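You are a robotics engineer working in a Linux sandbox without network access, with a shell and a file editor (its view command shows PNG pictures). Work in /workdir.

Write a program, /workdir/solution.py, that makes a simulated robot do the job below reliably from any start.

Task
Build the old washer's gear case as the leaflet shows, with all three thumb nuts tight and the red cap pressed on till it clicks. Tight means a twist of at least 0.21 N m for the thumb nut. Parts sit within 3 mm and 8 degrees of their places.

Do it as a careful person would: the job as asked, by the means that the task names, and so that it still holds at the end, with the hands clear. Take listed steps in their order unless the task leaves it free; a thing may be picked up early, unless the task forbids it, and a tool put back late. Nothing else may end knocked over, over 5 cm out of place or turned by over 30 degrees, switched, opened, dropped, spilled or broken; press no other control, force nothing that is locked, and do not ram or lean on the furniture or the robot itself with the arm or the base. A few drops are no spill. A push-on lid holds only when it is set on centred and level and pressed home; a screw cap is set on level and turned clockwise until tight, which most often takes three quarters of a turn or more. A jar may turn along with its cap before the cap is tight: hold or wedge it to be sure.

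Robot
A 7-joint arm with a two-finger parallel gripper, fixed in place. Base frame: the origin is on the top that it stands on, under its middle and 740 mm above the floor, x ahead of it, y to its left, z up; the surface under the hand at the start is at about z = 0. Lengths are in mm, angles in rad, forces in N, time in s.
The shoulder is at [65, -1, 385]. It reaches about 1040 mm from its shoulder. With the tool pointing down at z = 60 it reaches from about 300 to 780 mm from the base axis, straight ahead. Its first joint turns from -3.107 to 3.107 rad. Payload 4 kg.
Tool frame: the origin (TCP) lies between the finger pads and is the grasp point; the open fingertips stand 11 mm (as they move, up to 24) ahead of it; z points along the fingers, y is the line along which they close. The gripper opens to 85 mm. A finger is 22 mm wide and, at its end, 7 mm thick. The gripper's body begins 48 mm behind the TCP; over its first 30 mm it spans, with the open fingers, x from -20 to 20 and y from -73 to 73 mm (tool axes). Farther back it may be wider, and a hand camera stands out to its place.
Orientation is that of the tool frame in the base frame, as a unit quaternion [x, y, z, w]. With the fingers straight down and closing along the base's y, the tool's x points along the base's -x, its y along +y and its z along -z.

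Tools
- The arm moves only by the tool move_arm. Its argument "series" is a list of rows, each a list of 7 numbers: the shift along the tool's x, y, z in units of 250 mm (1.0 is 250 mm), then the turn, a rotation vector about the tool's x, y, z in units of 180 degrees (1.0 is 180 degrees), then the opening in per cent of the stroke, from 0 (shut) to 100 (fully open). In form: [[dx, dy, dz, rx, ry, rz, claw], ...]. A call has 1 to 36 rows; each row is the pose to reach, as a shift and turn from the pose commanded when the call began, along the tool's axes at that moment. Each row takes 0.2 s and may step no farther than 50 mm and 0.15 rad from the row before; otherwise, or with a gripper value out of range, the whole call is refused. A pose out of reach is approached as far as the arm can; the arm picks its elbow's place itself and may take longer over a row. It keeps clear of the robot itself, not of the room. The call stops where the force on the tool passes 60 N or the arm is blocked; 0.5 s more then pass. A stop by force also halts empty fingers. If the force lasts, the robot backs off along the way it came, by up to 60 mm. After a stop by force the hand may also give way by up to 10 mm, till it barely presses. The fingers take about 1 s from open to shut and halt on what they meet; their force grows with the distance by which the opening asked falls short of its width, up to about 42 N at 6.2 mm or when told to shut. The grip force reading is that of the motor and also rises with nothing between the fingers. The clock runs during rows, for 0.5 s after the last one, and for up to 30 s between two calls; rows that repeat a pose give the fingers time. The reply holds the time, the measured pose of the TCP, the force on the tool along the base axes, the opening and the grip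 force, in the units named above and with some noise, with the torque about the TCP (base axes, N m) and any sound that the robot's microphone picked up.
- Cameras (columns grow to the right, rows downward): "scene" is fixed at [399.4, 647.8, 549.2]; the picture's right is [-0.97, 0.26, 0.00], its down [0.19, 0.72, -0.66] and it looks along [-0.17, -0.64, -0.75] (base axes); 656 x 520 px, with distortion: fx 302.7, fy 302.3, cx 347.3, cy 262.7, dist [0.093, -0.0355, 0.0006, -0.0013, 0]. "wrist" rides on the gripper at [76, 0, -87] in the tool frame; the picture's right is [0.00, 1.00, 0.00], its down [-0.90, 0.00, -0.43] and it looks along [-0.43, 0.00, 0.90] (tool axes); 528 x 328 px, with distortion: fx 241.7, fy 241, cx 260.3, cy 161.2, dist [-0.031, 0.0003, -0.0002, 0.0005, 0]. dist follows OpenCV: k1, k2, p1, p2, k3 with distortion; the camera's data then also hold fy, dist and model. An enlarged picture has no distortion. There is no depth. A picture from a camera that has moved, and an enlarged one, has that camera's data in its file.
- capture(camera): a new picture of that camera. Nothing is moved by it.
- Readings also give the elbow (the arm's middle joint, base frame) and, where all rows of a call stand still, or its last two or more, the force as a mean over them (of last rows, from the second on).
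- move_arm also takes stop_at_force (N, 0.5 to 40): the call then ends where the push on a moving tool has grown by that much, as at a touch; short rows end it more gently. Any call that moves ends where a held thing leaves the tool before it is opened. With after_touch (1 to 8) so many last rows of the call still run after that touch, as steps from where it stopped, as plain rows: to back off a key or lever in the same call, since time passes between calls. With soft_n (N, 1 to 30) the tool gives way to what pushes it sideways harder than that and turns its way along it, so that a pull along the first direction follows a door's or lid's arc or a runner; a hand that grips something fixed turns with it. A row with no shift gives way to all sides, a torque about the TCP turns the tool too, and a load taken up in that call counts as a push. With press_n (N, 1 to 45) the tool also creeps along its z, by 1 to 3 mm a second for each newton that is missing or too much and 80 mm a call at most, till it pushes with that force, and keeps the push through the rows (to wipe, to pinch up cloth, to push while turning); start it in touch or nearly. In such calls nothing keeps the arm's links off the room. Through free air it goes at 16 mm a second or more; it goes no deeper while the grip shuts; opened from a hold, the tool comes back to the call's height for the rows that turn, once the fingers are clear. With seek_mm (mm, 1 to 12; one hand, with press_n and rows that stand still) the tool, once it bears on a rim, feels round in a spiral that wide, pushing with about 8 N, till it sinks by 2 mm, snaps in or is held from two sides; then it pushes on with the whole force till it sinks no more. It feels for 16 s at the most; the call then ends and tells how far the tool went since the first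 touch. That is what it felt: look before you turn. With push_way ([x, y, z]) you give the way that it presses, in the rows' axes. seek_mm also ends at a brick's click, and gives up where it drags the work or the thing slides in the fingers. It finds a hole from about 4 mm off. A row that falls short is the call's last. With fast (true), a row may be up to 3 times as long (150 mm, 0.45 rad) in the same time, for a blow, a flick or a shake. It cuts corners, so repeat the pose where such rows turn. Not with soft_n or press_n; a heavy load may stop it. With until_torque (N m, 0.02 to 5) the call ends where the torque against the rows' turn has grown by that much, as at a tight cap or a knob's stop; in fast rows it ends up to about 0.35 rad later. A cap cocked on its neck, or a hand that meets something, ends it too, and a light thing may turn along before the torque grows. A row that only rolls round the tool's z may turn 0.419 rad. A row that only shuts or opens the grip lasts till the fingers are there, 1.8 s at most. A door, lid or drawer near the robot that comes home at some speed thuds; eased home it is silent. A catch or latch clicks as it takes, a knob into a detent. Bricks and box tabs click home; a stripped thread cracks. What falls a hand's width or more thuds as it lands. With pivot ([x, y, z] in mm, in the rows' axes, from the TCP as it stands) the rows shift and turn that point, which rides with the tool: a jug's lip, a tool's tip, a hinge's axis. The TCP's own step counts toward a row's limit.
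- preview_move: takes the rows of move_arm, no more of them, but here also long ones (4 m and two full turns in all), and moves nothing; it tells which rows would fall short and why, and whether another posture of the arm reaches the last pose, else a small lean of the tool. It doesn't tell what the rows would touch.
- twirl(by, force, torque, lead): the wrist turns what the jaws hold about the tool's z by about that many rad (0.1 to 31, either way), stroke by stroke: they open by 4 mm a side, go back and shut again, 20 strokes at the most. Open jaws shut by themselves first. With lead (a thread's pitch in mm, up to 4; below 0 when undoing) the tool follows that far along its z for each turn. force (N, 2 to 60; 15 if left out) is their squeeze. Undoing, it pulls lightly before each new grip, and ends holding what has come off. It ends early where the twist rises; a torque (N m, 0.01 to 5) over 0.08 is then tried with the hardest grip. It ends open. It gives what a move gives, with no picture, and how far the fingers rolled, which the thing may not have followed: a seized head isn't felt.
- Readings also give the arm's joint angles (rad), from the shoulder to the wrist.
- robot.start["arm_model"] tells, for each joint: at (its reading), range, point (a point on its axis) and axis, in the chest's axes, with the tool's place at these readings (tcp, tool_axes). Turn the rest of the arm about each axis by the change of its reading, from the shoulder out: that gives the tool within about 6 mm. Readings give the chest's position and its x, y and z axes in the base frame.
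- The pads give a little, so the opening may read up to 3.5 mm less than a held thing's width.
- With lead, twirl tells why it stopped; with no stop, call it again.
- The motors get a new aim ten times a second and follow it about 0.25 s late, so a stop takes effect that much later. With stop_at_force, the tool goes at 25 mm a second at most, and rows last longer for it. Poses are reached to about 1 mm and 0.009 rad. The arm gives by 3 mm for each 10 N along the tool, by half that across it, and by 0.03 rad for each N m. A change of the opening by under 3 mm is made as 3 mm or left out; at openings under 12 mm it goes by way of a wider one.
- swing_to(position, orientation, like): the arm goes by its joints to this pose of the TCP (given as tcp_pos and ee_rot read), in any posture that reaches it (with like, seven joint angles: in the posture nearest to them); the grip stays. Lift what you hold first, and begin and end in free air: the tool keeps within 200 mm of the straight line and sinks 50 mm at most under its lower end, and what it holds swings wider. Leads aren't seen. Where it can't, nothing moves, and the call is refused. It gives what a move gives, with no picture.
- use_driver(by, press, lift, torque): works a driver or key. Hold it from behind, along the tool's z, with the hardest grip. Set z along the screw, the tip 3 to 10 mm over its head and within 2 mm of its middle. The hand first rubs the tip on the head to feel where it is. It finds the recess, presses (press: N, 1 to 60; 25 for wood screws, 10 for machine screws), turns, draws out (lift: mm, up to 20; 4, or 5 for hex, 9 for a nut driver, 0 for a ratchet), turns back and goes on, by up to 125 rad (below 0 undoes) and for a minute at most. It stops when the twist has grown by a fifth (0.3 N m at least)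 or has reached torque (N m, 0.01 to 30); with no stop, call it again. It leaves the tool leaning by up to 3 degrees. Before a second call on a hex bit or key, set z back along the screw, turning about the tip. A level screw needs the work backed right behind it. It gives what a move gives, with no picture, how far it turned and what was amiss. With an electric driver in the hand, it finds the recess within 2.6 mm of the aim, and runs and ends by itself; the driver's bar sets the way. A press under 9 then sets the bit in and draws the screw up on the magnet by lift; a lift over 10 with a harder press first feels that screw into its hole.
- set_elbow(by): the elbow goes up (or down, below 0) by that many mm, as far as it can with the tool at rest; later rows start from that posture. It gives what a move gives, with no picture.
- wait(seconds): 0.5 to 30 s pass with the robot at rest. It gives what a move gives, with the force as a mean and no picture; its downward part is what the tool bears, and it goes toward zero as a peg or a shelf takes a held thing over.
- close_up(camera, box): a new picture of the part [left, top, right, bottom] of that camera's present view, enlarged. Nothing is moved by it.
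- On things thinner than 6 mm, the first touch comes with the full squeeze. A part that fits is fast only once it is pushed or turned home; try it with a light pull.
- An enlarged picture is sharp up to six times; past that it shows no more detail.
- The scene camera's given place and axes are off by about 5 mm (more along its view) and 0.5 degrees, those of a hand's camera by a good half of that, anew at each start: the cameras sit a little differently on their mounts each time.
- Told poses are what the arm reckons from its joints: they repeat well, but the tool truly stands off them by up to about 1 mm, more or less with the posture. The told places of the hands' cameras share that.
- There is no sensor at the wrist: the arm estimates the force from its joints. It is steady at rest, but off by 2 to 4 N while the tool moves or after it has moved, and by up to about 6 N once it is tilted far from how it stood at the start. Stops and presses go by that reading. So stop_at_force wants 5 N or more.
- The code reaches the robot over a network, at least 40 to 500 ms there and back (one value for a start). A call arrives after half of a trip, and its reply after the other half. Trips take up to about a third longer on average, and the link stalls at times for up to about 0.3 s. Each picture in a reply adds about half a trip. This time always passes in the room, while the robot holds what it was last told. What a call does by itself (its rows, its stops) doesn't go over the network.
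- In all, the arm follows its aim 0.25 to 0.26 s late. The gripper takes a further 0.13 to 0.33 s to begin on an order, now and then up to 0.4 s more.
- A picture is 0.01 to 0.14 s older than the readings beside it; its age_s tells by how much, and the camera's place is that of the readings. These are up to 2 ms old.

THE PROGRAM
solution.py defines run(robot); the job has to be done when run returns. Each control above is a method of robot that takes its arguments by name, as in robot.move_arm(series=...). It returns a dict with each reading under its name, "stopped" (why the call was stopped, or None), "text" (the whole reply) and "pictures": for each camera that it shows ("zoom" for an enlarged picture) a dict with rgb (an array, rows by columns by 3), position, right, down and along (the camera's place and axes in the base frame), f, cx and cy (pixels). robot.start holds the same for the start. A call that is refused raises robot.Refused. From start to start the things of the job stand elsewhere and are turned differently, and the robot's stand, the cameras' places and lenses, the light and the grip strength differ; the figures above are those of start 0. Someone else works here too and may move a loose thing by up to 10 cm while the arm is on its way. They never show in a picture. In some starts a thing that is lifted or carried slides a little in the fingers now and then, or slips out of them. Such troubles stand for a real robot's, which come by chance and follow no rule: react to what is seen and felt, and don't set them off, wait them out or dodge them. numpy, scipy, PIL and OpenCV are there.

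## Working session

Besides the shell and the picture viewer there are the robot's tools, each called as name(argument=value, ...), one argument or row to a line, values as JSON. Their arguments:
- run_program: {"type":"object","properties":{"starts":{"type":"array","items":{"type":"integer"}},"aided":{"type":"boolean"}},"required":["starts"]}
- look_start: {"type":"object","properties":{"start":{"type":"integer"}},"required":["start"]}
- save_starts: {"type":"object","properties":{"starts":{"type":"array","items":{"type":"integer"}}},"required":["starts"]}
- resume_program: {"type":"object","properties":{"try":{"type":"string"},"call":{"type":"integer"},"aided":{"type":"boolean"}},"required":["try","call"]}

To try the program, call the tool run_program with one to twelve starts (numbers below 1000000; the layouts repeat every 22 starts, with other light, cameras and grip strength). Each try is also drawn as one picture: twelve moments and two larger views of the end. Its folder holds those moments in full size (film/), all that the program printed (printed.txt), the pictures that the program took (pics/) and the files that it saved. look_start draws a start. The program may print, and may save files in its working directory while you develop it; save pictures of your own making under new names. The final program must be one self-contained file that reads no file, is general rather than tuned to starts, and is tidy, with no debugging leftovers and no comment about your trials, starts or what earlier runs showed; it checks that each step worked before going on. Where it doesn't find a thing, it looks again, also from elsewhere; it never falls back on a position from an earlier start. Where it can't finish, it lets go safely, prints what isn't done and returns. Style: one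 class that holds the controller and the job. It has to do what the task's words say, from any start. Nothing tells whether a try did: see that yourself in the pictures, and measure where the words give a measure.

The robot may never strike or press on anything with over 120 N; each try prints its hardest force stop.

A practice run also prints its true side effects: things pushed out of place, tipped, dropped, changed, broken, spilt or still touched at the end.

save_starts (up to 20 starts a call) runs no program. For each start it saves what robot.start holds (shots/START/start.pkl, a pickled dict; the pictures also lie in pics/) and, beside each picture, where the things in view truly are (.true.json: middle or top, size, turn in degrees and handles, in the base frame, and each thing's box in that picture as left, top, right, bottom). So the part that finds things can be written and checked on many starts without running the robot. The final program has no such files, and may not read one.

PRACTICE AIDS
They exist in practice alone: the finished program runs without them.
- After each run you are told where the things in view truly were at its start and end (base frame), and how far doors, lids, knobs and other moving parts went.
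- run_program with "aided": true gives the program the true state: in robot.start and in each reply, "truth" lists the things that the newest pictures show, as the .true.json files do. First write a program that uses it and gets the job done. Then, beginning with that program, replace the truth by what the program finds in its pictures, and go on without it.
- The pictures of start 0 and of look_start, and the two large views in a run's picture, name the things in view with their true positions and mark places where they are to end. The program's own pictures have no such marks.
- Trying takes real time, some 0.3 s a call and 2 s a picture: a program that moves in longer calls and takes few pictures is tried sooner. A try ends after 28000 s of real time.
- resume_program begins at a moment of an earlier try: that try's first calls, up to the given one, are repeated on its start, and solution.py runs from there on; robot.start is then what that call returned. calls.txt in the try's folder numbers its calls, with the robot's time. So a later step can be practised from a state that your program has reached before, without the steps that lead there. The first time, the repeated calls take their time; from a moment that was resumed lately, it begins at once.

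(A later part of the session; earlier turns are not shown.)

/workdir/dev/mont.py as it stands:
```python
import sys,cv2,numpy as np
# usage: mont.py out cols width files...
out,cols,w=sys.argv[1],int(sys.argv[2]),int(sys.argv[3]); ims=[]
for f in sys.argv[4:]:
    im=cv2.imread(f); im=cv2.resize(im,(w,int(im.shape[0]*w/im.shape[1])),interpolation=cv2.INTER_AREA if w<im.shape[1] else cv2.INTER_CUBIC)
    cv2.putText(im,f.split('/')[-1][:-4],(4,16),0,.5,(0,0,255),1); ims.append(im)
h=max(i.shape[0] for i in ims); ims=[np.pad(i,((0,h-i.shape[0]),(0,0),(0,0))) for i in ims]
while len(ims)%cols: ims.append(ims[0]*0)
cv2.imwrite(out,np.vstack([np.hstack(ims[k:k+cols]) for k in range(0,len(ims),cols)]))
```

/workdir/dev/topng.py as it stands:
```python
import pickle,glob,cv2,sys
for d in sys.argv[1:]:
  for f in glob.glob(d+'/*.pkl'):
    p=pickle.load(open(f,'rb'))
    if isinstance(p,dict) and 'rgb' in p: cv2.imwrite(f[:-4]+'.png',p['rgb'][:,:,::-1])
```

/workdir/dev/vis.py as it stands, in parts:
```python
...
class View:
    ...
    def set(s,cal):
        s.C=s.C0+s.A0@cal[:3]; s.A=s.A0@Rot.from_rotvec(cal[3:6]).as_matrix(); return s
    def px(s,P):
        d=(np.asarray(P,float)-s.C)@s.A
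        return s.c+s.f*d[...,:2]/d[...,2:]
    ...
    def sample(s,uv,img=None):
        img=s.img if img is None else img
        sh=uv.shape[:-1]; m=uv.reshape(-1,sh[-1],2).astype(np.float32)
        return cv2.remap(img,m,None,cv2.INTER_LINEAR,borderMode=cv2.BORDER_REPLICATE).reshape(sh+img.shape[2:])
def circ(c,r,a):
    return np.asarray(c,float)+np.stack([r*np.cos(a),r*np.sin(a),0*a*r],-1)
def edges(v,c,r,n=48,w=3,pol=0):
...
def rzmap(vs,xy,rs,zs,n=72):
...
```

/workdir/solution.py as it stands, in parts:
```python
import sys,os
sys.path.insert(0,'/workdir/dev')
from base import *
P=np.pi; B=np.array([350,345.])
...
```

```bash
cd /workdir; python dev/topng.py runs/010_start*; python dev/mont.py /tmp/m.png 4 480 $(for s in 23 24 26 28 31 34; do echo runs/010_start$s/sv{0,1,2}.png runs/010_start$s/cal1.png; done); python - <<'E'
import pickle,numpy as np
for s in (22,23,24,25,26,28,29,30,31,32,34,36):
    q=pickle.load(open(f'/workdir/runs/010_start{s}/start.pk','rb')); m=q['arm_model']; P=np.array(m['point']); w=q['pictures']['wrist']
    print(s,q['chest position'],P[1],np.linalg.norm(P[3]-P[1]).round(1),np.linalg.norm(P[5]-P[3]).round(1),np.linalg.norm(P[5]-m['tcp']).round(1),w['rgb'].shape,w['f'],w['cx'],w['cy'],w['dist'][:2],q['pictures']['scene']['model'])
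E
```

```text
22 [-0.1, -0.0, 384.6] [64.9 -2.3  0. ] 420.8 314.4 309.5 (328, 528, 3) 241.7 260.3 161.2 [-0.031   0.0003] radial
23 [0.1, -0.1, 384.7] [65.3 -1.   0. ] 420.8 314.4 309.5 (328, 528, 3) 241.7 260.3 161.2 [-0.031   0.0003] radial
24 [-0.0, -0.1, 384.8] [65.1 -1.7  0. ] 420.8 314.4 309.5 (328, 528, 3) 241.7 260.3 161.2 [-0.031   0.0003] radial
25 [0.1, -0.0, 384.9] [65.3 -0.7  0. ] 420.8 314.4 309.5 (328, 528, 3) 241.7 260.3 161.2 [-0.031   0.0003] radial
26 [-0.1, 0.0, 384.9] [63.5 -4.1  0. ] 420.8 314.4 309.5 (328, 528, 3) 241.7 260.3 161.2 [-0.031   0.0003] radial
28 [-0.1, 0.0, 384.7] [57.5 -4.8  0. ] 420.9 314.4 309.5 (328, 528, 3) 241.7 260.3 161.2 [-0.031   0.0003] radial
29 [-0.1, -0.0, 384.9] [56.9 -4.4  0. ] 420.8 314.4 309.5 (328, 528, 3) 241.7 260.3 161.2 [-0.031   0.0003] radial
30 [0.0, 0.1, 384.8] [57.  -4.4  0. ] 420.8 314.4 309.5 (328, 528, 3) 241.7 260.3 161.2 [-0.031   0.0003] radial
31 [-0.1, 0.1, 384.8] [63.8 -3.8  0. ] 420.7 314.5 309.5 (328, 528, 3) 241.7 260.3 161.2 [-0.031   0.0003] radial
32 [0.2, -0.0, 384.8] [64.6 -2.9  0. ] 420.8 314.4 309.5 (328, 528, 3) 241.7 260.3 161.2 [-0.031   0.0003] radial
34 [0.1, -0.1, 384.7] [65.1 -1.8  0. ] 420.9 314.5 309.5 (328, 528, 3) 241.7 260.3 161.2 [-0.031   0.0003] radial
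36 [0.1, -0.2, 384.6] [65.3 -0.7  0. ] 420.8 314.5 309.5 (328, 528, 3) 241.7 260.3 161.2 [-0.031   0.0003] radial
```

View /tmp/m.png

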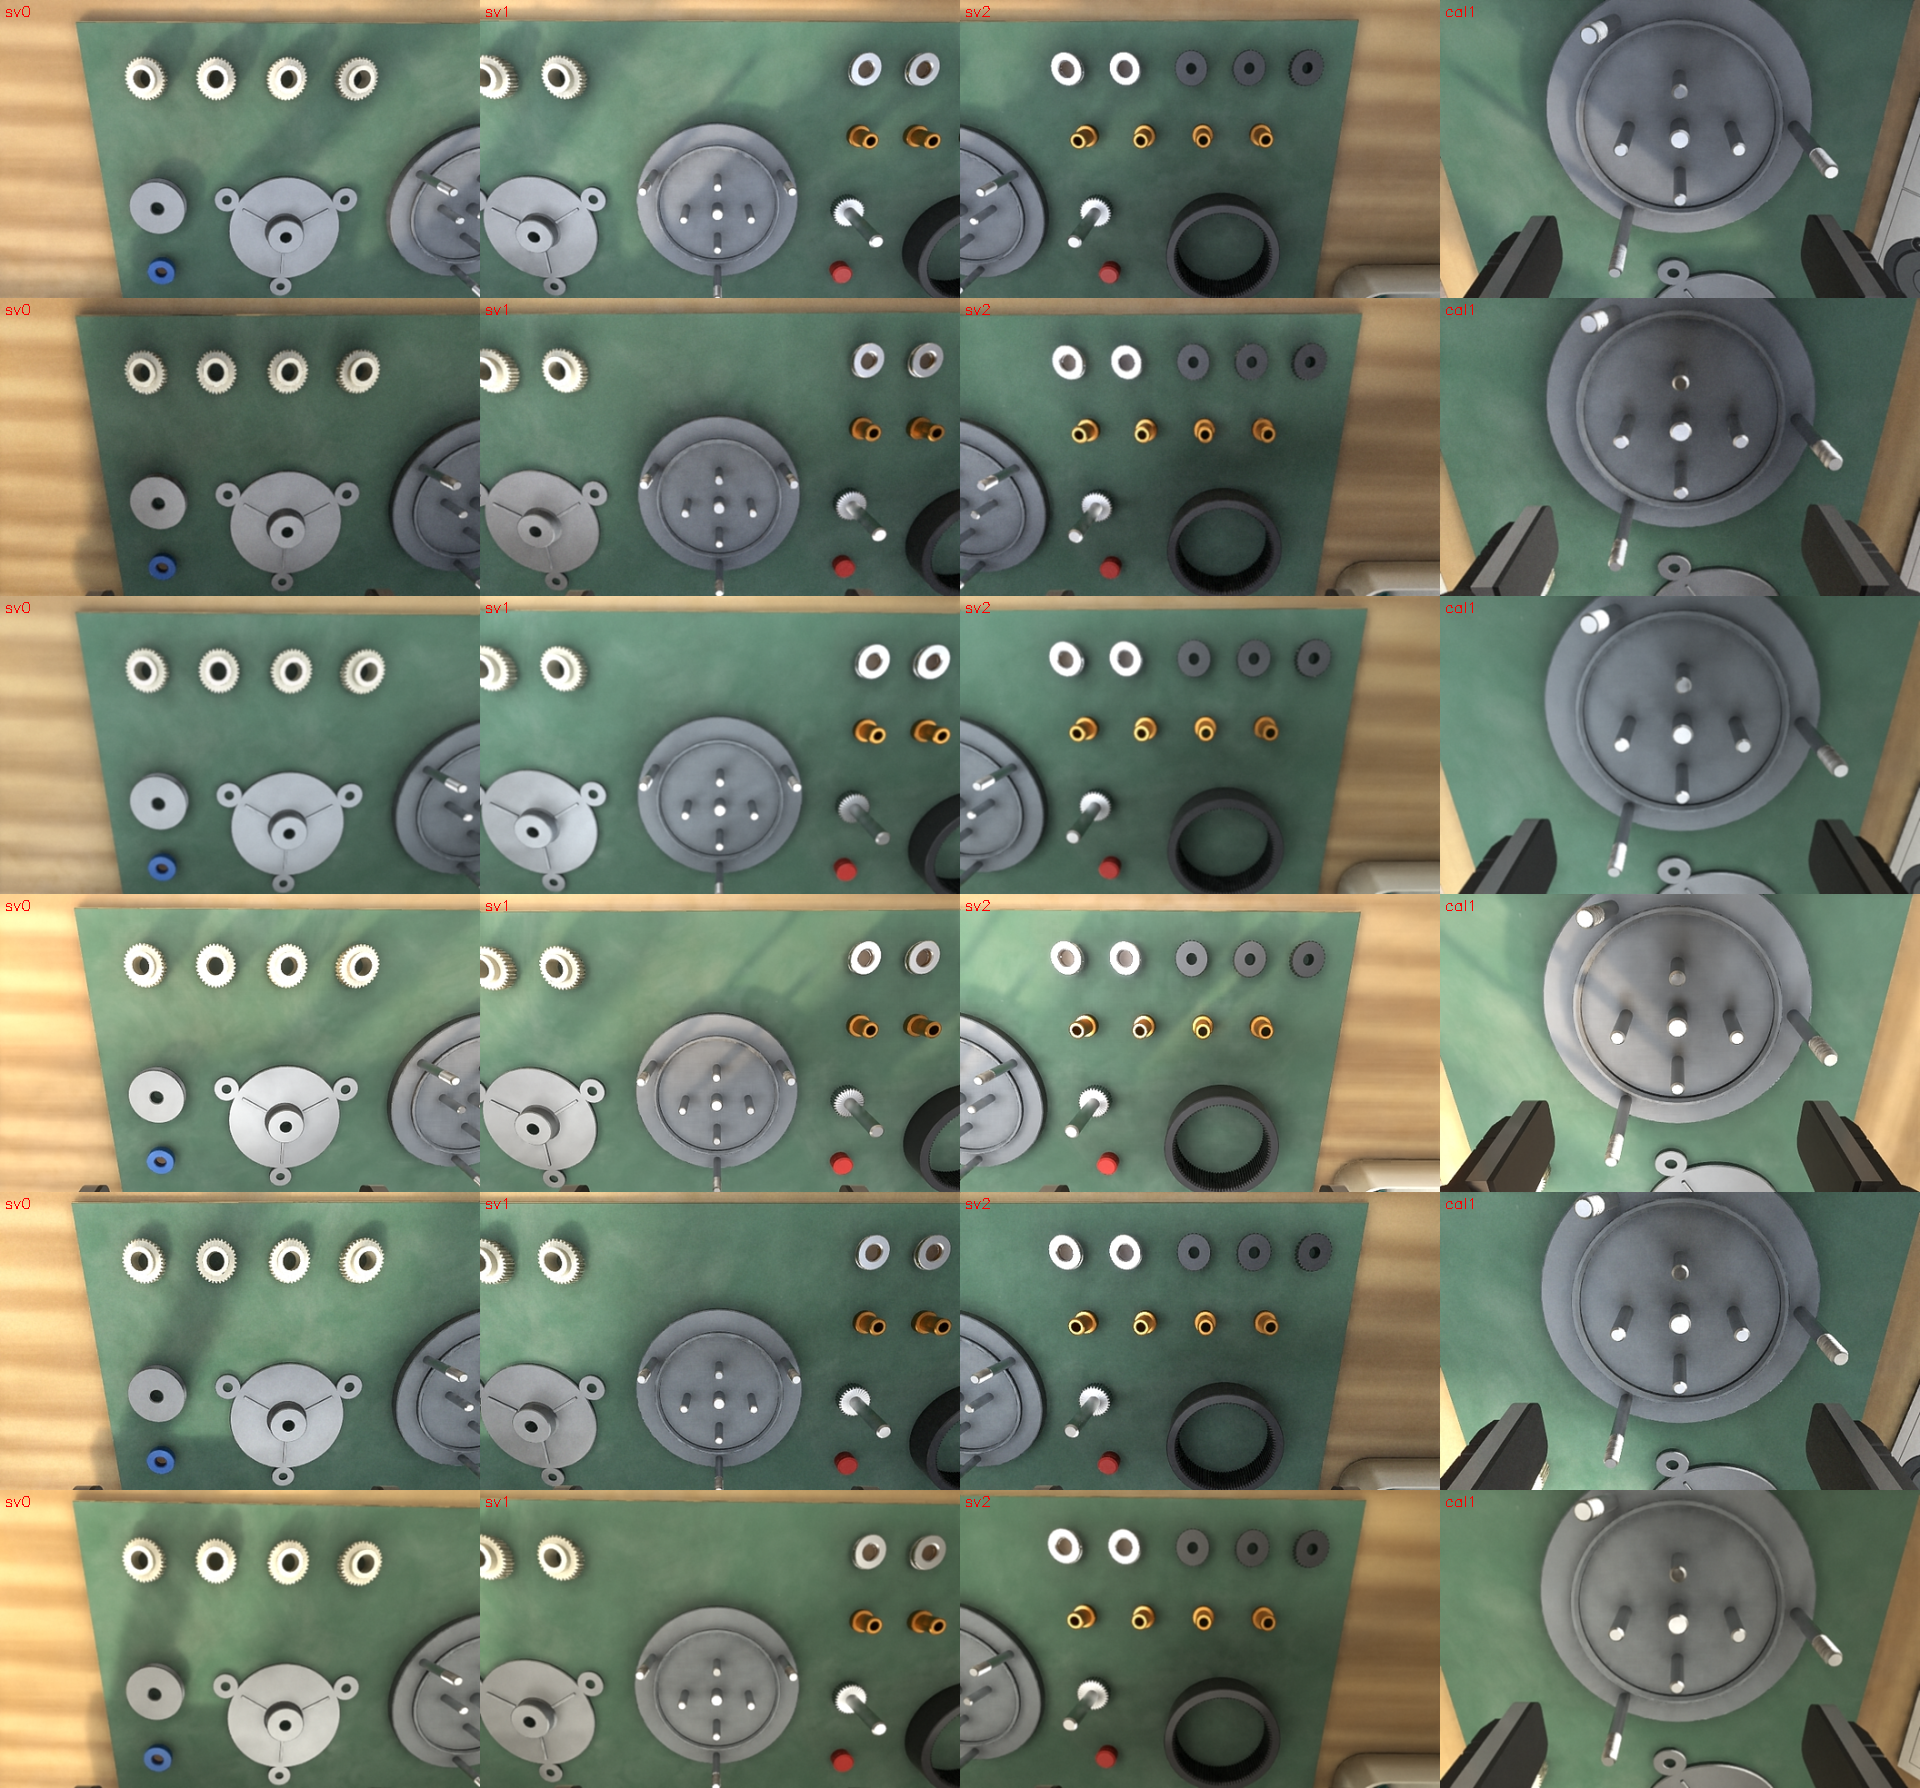

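```bash
cd /workdir; cat > dev/prof.py <<'E'
import sys; sys.path.insert(0,'/workdir/dev')
from vis import *
import re,json
B=np.array([350,345.])
def tops(yaw=0):
    o=[(0,0,43,4.85)]+[(31.5*np.cos(a),31.5*np.sin(a),57,3.08) for a in np.arange(4)*np.pi/2+yaw]+[(71*np.cos(a),71*np.sin(a),82,3.08) for a in np.radians([30,150,270])+yaw]
    return np.array(o)
def blob(v,c,r):
    a=np.arange(24)*np.pi/12; g=np.arange(-4,4.01,.2); X,Y=np.meshgrid(g,g); C=np.c_[X.ravel(),Y.ravel(),0*X.ravel()]+c
    G=v.img.mean(2)
    i=v.sample(v.px(C[:,None]+circ([0,0,0],r-.4,a)),G); o=v.sample(v.px(C[:,None]+circ([0,0,0],r+.4,a)),G)
    s=np.tanh((i-o)/30).mean(1); k=s.argmax(); x=C[k,:2]
    for _ in range(2):
        e=edges(v,[*x,c[2]],r,32,1.5,-1)
        if len(e[0])<12: return None
        x=least_squares(lambda x:np.sum((v.px(circ([*x,c[2]],r,e[0]))-e[1])*e[2],1),x,loss='cauchy',f_scale=.4).x
    return v.px([*x,c[2]]) if s[k]>.35 else None
cals={}
for s in (22,23,24,25,26,28,29,30,31,32,34,36):
    vs=[View(f'/workdir/runs/010_start{s}/cal{i}.pkl') for i in range(4)]
    T=tops(); obs=[]
    for i,v in enumerate(vs):
        for j,t in enumerate(T):
            u=blob(v,t[:3]+[*B,0],t[3])
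            if u is not None: obs.append((i,j,u))
    def res(x):
        T=tops(x[9])[:,:3]+[*(B+x[6:8]),x[8]]
        for v in vs: v.set(x[:6])
        return np.r_[np.concatenate([(vs[i].px(T[j])-u) for i,j,u in obs]),x[8]*10,x[:3]/3*.3,x[3:6]/.005*.3]
    r=least_squares(res,np.zeros(10),loss='soft_l1',f_scale=.5,x_scale=[1,1,1,.01,.01,.01,1,1,1,.01])
    print(s,len(obs),r.x[:3].round(2),r.x[3:6].round(4),r.x[6:9].round(2),r.x[9].round(4),np.median(abs(r.fun[:-7])).round(2),abs(r.fun).max().round(1))
    cals[s]=r.x
pickle.dump(cals,open('/workdir/dev/cals.pk','wb'))
E
python dev/prof.py
```

```text
22 30 [ 0.87  1.66 -1.16] [ 0.0017  0.0001 -0.0005] [ 0.2   0.15 -0.  ] -0.0018 0.19 2.4
23 32 [-1.17 -0.83 -4.09] [-0.0008  0.0074  0.004 ] [ 0.13 -0.22 -0.  ] 0.0009 0.14 2.3
24 30 [-0.07  2.48 -1.78] [ 0.0001  0.0005 -0.0002] [-0.3  -0.57 -0.  ] 0.0065 0.25 1.9
25 30 [-1.11  0.66 -3.76] [ 0.0001 -0.0002 -0.0002] [ 0.05 -0.19 -0.  ] 0.0024 0.12 1.7
26 31 [-1.02 -3.01  3.06] [-0.0091  0.0021  0.0024] [-0.1  -0.04  0.  ] -0.0048 0.22 2.5
28 32 [ 1.32  2.25 -1.81] [-0.0019  0.0032  0.0007] [-0.27 -0.42 -0.  ] -0.0018 0.13 3.0
29 28 [ 0.24  0.49 -6.2 ] [-0.0024  0.0046  0.0024] [ 0.29  0.68 -0.  ] -0.0108 0.18 1.9
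30 31 [-1.9   1.02  2.94] [ 0.0007 -0.0009  0.0007] [ 0.73 -0.87  0.  ] -0.0032 0.4 9.7
31 31 [1.17 2.37 5.58] [-0.0014 -0.0016 -0.0004] [-0.22 -0.07  0.  ] -0.0026 0.22 2.9
32 32 [ 1.9  -0.9  -0.15] [ 0.0049 -0.0022 -0.0006] [-0.34  0.    0.  ] -0.0004 0.25 3.3
34 30 [1.79 0.42 3.26] [-0.0083 -0.0002 -0.0006] [-0.59  0.21  0.  ] -0.0107 0.09 2.5
36 23 [2.9  1.57 6.39] [-0.0107 -0.0084 -0.0048] [ 0.5  -0.83  0.  ] 0.0104 0.22 2.7
```

```bash
cd /workdir; cat >> dev/prof.py <<'E'
E
python - <<'E'
import re
src=open('/workdir/dev/prof.py').read()
src=src[:src.index('    def res(x)')]+'''
    f0=[v.f for v in vs]
    for mode in ('plain','f','view'):
        def res(x):
            T=tops(x[9])[:,:3]+[*(B+x[6:8]),x[8]]
            for v,f in zip(vs,f0): v.set(x[:6]); v.f=f*(1+x[10])
            D=x[11:].reshape(4,3)
            return np.r_[np.concatenate([(vs[i].px(T[j]+D[i])-u) for i,j,u in obs]),x[8]*10,x[:3]/3*.3,x[3:6]/.005*.3,x[10]/.02*.3*(1 if mode=='f' else 1e3),x[11:]*(.6 if mode=='view' else 100)]
        r=least_squares(res,np.zeros(23),loss='soft_l1',f_scale=.5,x_scale=[1,1,1,.01,.01,.01,1,1,1,.01,.01]+[1]*12)
        e=r.fun[:2*len(obs)]
        print(s,mode,r.x[:3].round(1),r.x[3:6].round(4),r.x[6:8].round(2),r.x[9].round(4),'f',r.x[10].round(4),np.median(abs(e)).round(2),round(r.cost,1), r.x[11:].round(1) if mode=='view' else '')
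    if s in(26,31): print([(i,j,ee.round(1).tolist()) for (i,j,u),ee in zip(obs,e.reshape(-1,2)) if abs(ee).max()>.8])
'''
src=src.replace('(22,23,24,25,26,28,29,30,31,32,34,36)','(24,26,29,31,34,36)')
exec(src)
E
```

```text
24 plain [-0.1  2.5 -1.8] [ 0.0001  0.0005 -0.0002] [-0.3  -0.57] 0.0065 f -0.0 0.25 7.7 
24 f [-0.1  2.4 -1.1] [-0.0004  0.0006 -0.0002] [-0.29 -0.57] 0.0064 f -0.004 0.26 7.6 
24 view [-0.5  1.6 -1.7] [-0.0045  0.0035  0.0016] [-0.14 -0.67] 0.0056 f -0.0 0.16 6.3 [ 0.2 -0.2  0.4 -0.1  0.   0.1 -0.1 -0.1 -0.7 -0.   0.3  0.1]
26 plain [-1.  -3.   3.1] [-0.0091  0.0021  0.0024] [-0.1  -0.04] -0.0048 f -0.0 0.21 6.1 
26 f [-1.  -3.   3.1] [-0.0091  0.0021  0.0024] [-0.1  -0.04] -0.0047 f -0.0001 0.21 6.1 
26 view [-1.1 -2.6  3. ] [-0.0071  0.0025  0.0014] [-0.06 -0.03] -0.0037 f 0.0 0.1 4.0 [-0.   0.1 -0.   0.   0.1  0.2 -0.1  0.  -0.2  0.1 -0.3  0.1]
[(2, 2, [2.5, 1.9]), (2, 3, [2.4, 1.4])]
29 plain [ 0.2  0.5 -6.2] [-0.0024  0.0046  0.0024] [0.29 0.68] -0.0108 f -0.0 0.18 5.7 
29 f [ 0.2  0.4 -5.3] [-0.0032  0.0049  0.0025] [0.29 0.68] -0.011 f -0.005 0.18 5.6 
29 view [-1.   0.1 -6.2] [-0.0046  0.0106  0.0039] [0.34 0.61] -0.0107 f -0.0 0.2 5.1 [ 0.4 -0.1  0.1 -0.1  0.2 -0.  -0.1 -0.1 -0.1 -0.1  0.  -0.1]
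31 plain [1.2 2.4 5.6] [-0.0014 -0.0016 -0.0004] [-0.22 -0.07] -0.0026 f 0.0 0.22 7.6 
31 f [1.2 2.4 5.4] [-0.0013 -0.0016 -0.0004] [-0.22 -0.07] -0.0026 f 0.0011 0.21 7.6 
31 view [0.6 2.  5.6] [-0.0035  0.0017  0.0006] [-0.15 -0.1 ] -0.0028 f 0.0 0.08 5.3 [ 0.2 -0.1  0.1 -0.2  0.1  0.2 -0.1 -0.2 -0.3  0.1  0.3  0.1]
[(1, 1, [-2.4, 0.8]), (2, 1, [1.8, 1.4]), (2, 2, [2.2, 1.1]), (2, 3, [1.9, -0.2])]
34 plain [1.8 0.4 3.3] [-0.0083 -0.0002 -0.0006] [-0.59  0.21] -0.0107 f 0.0 0.09 5.8 
34 f [1.8 0.4 3.2] [-0.0082 -0.0002 -0.0006] [-0.58  0.21] -0.0107 f 0.0004 0.09 5.8 
34 view [1.2 0.6 3.1] [-0.008   0.0034  0.0012] [-0.38  0.12] -0.0114 f -0.0 0.09 4.9 [ 0.2  0.1  0.1 -0.2 -0.   0.5  0.  -0.2 -0.7 -0.1  0.1  0.2]
36 plain [2.9 1.6 6.4] [-0.0107 -0.0084 -0.0047] [ 0.5  -0.83] 0.0104 f 0.0 0.22 6.2 
36 f [2.9 1.6 4.9] [-0.0103 -0.0083 -0.0047] [ 0.5  -0.85] 0.0104 f 0.0085 0.22 6.1 
36 view [2.  2.6 6.2] [-0.0055 -0.0043 -0.0024] [ 0.64 -0.7 ] 0.0078 f 0.0 0.17 5.3 [ 0.2  0.3  0.  -0.1 -0.   0.2  0.   0.1 -0.  -0.  -0.4 -0.1]
```

```bash
cd /workdir; sed -i 's/x\[8\]\*10,/x[8]*10,x[9]*3000,/; s/r.fun\[:-7\]/r.fun[:-8]/' dev/prof.py; python dev/prof.py >/dev/null; cat > dev/prof2.py <<'E'
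import sys; sys.path.insert(0,'/workdir/dev')
from vis import *
from scipy.ndimage import maximum_filter
cals=pickle.load(open('/workdir/dev/cals.pk','rb'))
parts={'bearing':((478,472),25,(7.2,12.4),15,14),'nut':((635,472),24,(4.6,13.5),8,15),'bush':((540,415),44,(4.2,6),8,11),'ring':((615,298),46,(49.8,56.9),8,60),'sun':((485,340),93,(4.6,),8,16),'cap':((490,265),24,(9,),8,12),'planet':((153,465),34,(7.2,10.5),8,18),'cover':((160,315),29,(6.2,17.9),8,62),'pulley':((28,345),24,(7.4,27.5),8,30),'seal':((25,270),25,(7,14),15,16)}
ims=[]
for n,(xy,top,rs,bot,R) in parts.items():
    Ms=[]; rr=np.arange(3 if n!='ring' else 45,R,.1); zz=np.arange(bot-1,top+2,.2); offs=[]
    for s in (24,25,26,28,31,32,34):
        v=View(f'/workdir/runs/010_start{s}/{n}.pkl',cals[s][:6])
        if np.linalg.norm(v.pic['tcp'][:2]-xy)>20: continue
        a=np.arange(48)*np.pi/24; g=np.arange(-2,2.01,.1); X,Y=np.meshgrid(g,g); C=np.c_[X.ravel(),Y.ravel(),0*X.ravel()]+[*xy,top]
        sc=sum(np.sqrt(np.linalg.norm(v.sample(v.px(C[:,None]+circ([0,0,0],r-.15,a)))-v.sample(v.px(C[:,None]+circ([0,0,0],r+.15,a))),axis=2)).mean(1) for r in rs)
        c=C[sc.argmax()]; offs.append((c[:2]-xy).round(1).tolist())
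        Ms.append(rzmap([v],c[:2],rr,zz)[0])
    M=np.mean(Ms,0); pk=np.argwhere((M==maximum_filter(M,5))&(M>np.percentile(M,80)))
    pk=sorted(pk,key=lambda k:-M[tuple(k)])[:10]
    print(n,offs); print('   ',[(round(rr[j],1).item(),round(zz[i]-bot,1).item(),round(M[i,j],1).item()) for i,j in pk])
E
python dev/prof2.py; python dev/mont.py /tmp/m.png 5 384 $(for s in 26 28; do echo runs/010_start$s/{bearing,nut,bush,ring,sun,cap,planet,cover,pulley,seal}.png; done)
```

```text
bearing [[0.1, -0.5], [0.3, 0.0], [0.0, 0.2], [-0.1, -0.6], [-0.1, -0.3], [-0.2, 0.0], [-0.6, 0.4]]
    [(7.2, 10.0, 23.8), (12.4, 10.0, 23.6), (12.9, 9.2, 19.0), (6.2, 9.0, 17.4), (5.9, 7.4, 12.5), (5.2, 6.0, 12.2), (13.0, 2.6, 11.6), (12.7, 1.8, 11.6), (12.1, 2.6, 10.9), (11.9, -0.0, 10.9)]
nut [[0.1, -0.6], [-0.2, -0.6], [-0.2, 0.1], [-0.1, -0.6], [0.0, -0.4], [0.0, -0.2], [-0.5, 0.5]]
    [(4.6, 16.0, 15.4), (13.4, 16.0, 11.5), (14.2, 14.6, 8.2), (3.0, 12.6, 6.7), (14.9, 13.4, 6.7), (14.5, 11.8, 5.8), (14.9, 11.4, 5.7), (14.4, 8.4, 5.6), (14.4, 7.0, 5.5), (14.5, 9.6, 5.5)]
bush [[-0.1, -0.6], [0.2, -0.1], [0.0, 0.2], [-0.2, -0.5], [0.0, -0.3], [0.0, 0.0], [-0.6, 0.3]]
    [(4.2, 36.0, 27.5), (6.0, 36.0, 20.9), (6.9, 34.6, 16.0), (5.0, 37.8, 13.8), (9.4, 10.2, 13.5), (9.7, 8.6, 13.1), (6.0, 33.0, 12.8), (5.1, 34.2, 12.6), (7.0, 10.2, 9.5), (7.1, 31.2, 9.1)]
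ring [[-0.5, -0.5], [-0.1, 0.2], [-0.4, 0.1], [-0.6, -0.1], [-0.2, 0.1], [-0.4, 0.1], [-0.5, 0.5]]
    [(56.9, 38.4, 8.2), (49.8, 38.4, 7.6), (57.9, 37.2, 7.3), (49.2, 33.8, 6.0), (47.4, 36.0, 5.3), (48.5, 29.6, 4.8), (48.2, 27.8, 4.7), (48.0, 26.2, 4.6), (47.8, 24.6, 4.5), (47.4, 22.8, 4.4)]
sun [[-0.1, -0.8], [0.2, 0.0], [-0.1, -0.3], [-0.2, -0.7], [-0.1, -0.2], [-0.3, -0.1], [-0.4, 0.4]]
    [(6.1, 83.2, 13.9), (4.6, 85.0, 12.6), (14.1, 15.6, 11.0), (15.0, 12.8, 8.4), (15.5, 14.8, 7.9), (5.9, 15.6, 6.5), (6.2, 39.4, 6.3), (6.3, 35.6, 6.3), (6.2, 36.6, 6.2), (7.5, 86.0, 5.6)]
cap [[-0.1, -0.6], [0.3, 0.0], [-0.1, -0.1], [-0.1, -0.4], [-0.2, 0.0], [0.0, 0.2], [-0.4, 0.5]]
    [(11.0, 14.0, 11.6), (9.0, 16.0, 8.4), (11.9, 11.8, 7.6), (11.2, 9.8, 7.4), (11.1, 0.8, 6.6), (9.7, 6.6, 5.8), (9.3, 5.6, 5.6), (11.9, 2.6, 5.4), (8.2, 3.4, 5.2), (7.9, 3.0, 5.2)]
planet [[-0.2, -0.8], [0.3, -0.1], [0.2, 0.2], [-0.3, -0.8], [-0.1, -0.4], [-0.3, -0.3], [-0.4, 0.1]]
    [(7.2, 25.8, 26.8), (10.5, 26.0, 15.7), (11.1, 25.2, 14.1), (17.2, 15.0, 10.5), (15.5, 16.0, 10.0), (9.0, 23.0, 9.7), (16.1, 17.6, 9.4), (12.0, 23.8, 9.3), (12.4, 23.2, 9.0), (3.0, 18.0, 8.7)]
cover [[-0.2, -0.4], [0.0, 0.0], [-0.1, 0.6], [-0.2, -0.5], [-0.2, 0.0], [-0.6, -0.1], [-0.5, 0.2]]
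    [(6.3, 21.2, 16.9), (58.9, 5.4, 11.9), (18.0, 20.8, 11.8), (19.1, 20.2, 8.8), (20.9, 5.0, 8.5), (18.7, 19.2, 8.2), (4.1, 15.4, 7.1), (3.0, 13.2, 7.0), (19.5, 18.0, 6.6), (23.0, 12.4, 6.3)]
pulley [[0.0, -0.8], [0.4, 0.2], [-0.1, 0.2], [-0.4, -0.7], [-0.3, -0.1], [-0.3, -0.2], [-0.3, -0.1]]
    [(6.3, 15.0, 18.0), (7.5, 16.0, 17.5), (27.5, 16.2, 17.1), (28.0, 15.4, 14.7), (28.1, 2.8, 8.3), (3.0, 7.6, 7.4), (3.8, 9.0, 7.1), (29.9, 13.0, 6.9), (29.5, 7.2, 5.9), (26.2, 8.6, 5.8)]
seal [[0.4, -1.1], [0.5, 0.4], [-0.4, 0.4], [0.5, -0.9], [0.3, -0.4], [-0.6, 1.5], [0.2, -0.1]]
    [(6.7, 9.0, 9.3), (7.0, 10.0, 9.1), (14.8, 9.8, 7.8), (5.7, 10.0, 6.7), (7.7, 10.2, 6.6), (4.3, 4.4, 6.3), (15.9, 7.8, 6.0), (3.0, 2.0, 5.5), (3.3, 2.4, 5.4), (11.3, 1.4, 5.4)]
```

View /tmp/m.png

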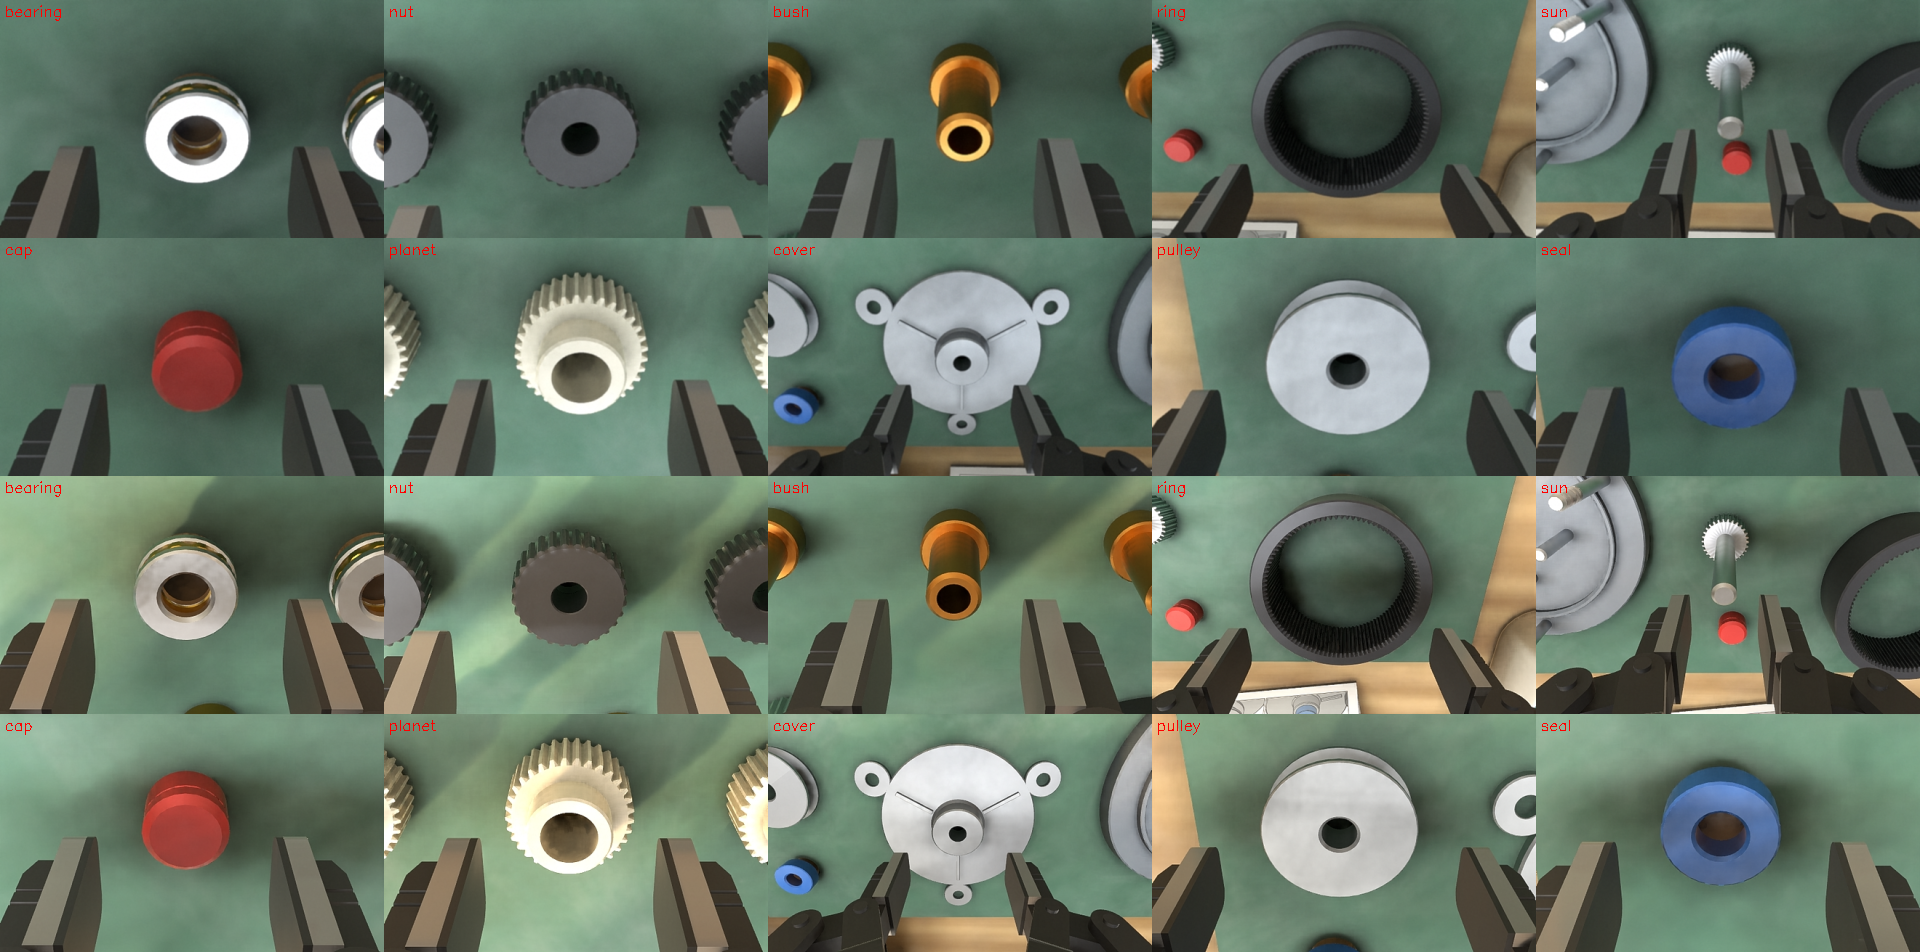

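```bash
cd /workdir; cat > dev/prof3.py <<'E'
import sys; sys.path.insert(0,'/workdir/dev')
from vis import *
from scipy.ndimage import maximum_filter
cals=pickle.load(open('/workdir/dev/cals.pk','rb'))
def peaks(M,rr,zz,n=8):
    pk=np.argwhere((M==maximum_filter(M,5))&(M>np.percentile(M,80))); pk=sorted(pk,key=lambda k:-M[tuple(k)])[:n]
    return [(round(rr[j],1).item(),round(zz[i]-8,1).item(),round(M[i,j],1).item()) for i,j in pk]
S=(24,25,26,28,31,32,34)
rr=np.arange(3,15,.1); zz=np.arange(7,17,.2)
print('ear',peaks(np.mean([rzmap([View(f'runs/010_start{s}/cover.pkl',cals[s][:6])],np.array([160,315])+cals[s][6:8]+71*np.array([np.cos(a),np.sin(a)]),rr,zz)[0] for s in S for a in np.radians([30,150,270])],0),rr,zz))
rr=np.arange(55,85,.1); zz=np.arange(7,29,.2)
print('base',peaks(np.mean([rzmap([View(f'runs/010_start{s}/cal{k}.pkl',cals[s][:6])],np.array([350,345])+cals[s][6:8],rr,zz)[0] for s in S[:4] for k in (1,2,3)],0),rr,zz,12))
a=np.arange(32)*np.pi/16
C={'bearing':((478,472),25,10),'nut':((635,472),24,9),'bush':((540,415),44,5.2),'ring':((615,298),46,53),'sun':((485,340),24,10),'cap':((490,265),24,6),'planet':((153,465),34,9),'cover':((160,315),13,40),'pulley':((28,345),24,18),'seal':((25,270),25,10),'base':((350,345),22,70),'mat':((350,460),8,20),'mat2':((260,260),8,20),'wood':((770,420),0,20)}
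for n,(xy,z,r) in C.items():
    o=[]
    for s in cals:
        v=View(f'runs/010_start{s}/sv{0 if xy[0]<230 else 1 if xy[0]<470 else 2}.pkl',cals[s][:6]); c=v.sample(v.px(circ([*xy,z],r,a))[None])[0]+8
        o.append(np.median(np.c_[np.log(c[:,0]/c[:,1]),np.log(c[:,2]/c[:,1]),c.mean(1)],0))
    o=np.array(o); print(n,o.min(0).round(2),o.max(0).round(2))
E
python dev/prof3.py; cat runs/00[678]*/log.txt runs/010*/log.txt | grep -oE "(stopped in row [0-9]+: [^[]*|heard[^']*)" | sed -E 's/ t [0-9.]+.*//; s/row [0-9]+/row N/; s/".*//' | sort | uniq -c | sort -rn | head -20 | cut -c1-300
```

```text
ear [(4.9, 4.8, 14.6), (12.4, 5.0, 11.3)]
base [(58.6, 16.8, 8.2), (58.3, 14.6, 7.8), (60.0, 11.6, 7.6), (62.4, 18.8, 7.4), (60.4, 19.2, 7.3), (60.1, 14.0, 7.2), (62.0, 8.6, 7.1), (80.9, 14.4, 6.8), (56.7, 19.8, 6.7), (62.1, 10.8, 6.7), (81.8, 13.0, 6.5), (62.4, 16.0, 6.5)]
bearing [-1.0000e-02 -3.0000e-02  2.2179e+02] [4.0000e-02 0.0000e+00 2.6295e+02]
nut [-5.000e-02 -6.000e-02  7.415e+01] [3.0000e-02 7.0000e-02 1.3237e+02]
bush [  0.    -0.52 147.49] [ 1.9000e-01 -9.0000e-02  2.5382e+02]
ring [-5.000e-02 -6.000e-02  5.441e+01] [4.000e-02 7.000e-02 9.464e+01]
sun [-4.0000e-02 -6.0000e-02  1.6861e+02] [4.0000e-02 3.0000e-02 2.5704e+02]
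cap [ 0.71 -0.15 89.36] [9.4000e-01 1.0000e-02 1.5301e+02]
planet [-3.0000e-02 -8.0000e-02  2.2342e+02] [ 3.0000e-02 -0.0000e+00  2.6266e+02]
cover [-8.0000e-02 -5.0000e-02  1.3964e+02] [3.0000e-02 6.0000e-02 2.2302e+02]
pulley [-9.0000e-02 -6.0000e-02  1.4557e+02] [4.0000e-02 5.0000e-02 2.2938e+02]
seal [-0.55  0.35 93.17] [ -0.24   0.5  164.25]
base [-9.0000e-02 -4.0000e-02  1.0669e+02] [1.0000e-02 7.0000e-02 1.5377e+02]
mat [-0.34 -0.24 99.8 ] [-2.0000e-01 -1.3000e-01  1.4626e+02]
mat2 [-0.31 -0.23 83.85] [-1.9000e-01 -1.1000e-01  1.2375e+02]
wood [ 0.16 -0.39 96.75] [  0.24  -0.26 162.3 ]
     82 stopped in row N: the force on the tool changed by as much as was asked; the commanded pose now lies on the row's line, as far along as the tool got
     10 stopped in row N: it sank and bears again, or is held from two sides; the commanded pose is now the measured one']
     10 stopped in row N: it sank and bears again, or is held from two sides; the commanded pose is now the measured one
      6 stopped in row N: the held thing left the tool; the commanded pose is now the measured one']
      6 stopped in row N: the held thing left the tool; the commanded pose is now the measured one
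      1 heard: thud, thud, thud
      1 heard: thud
```

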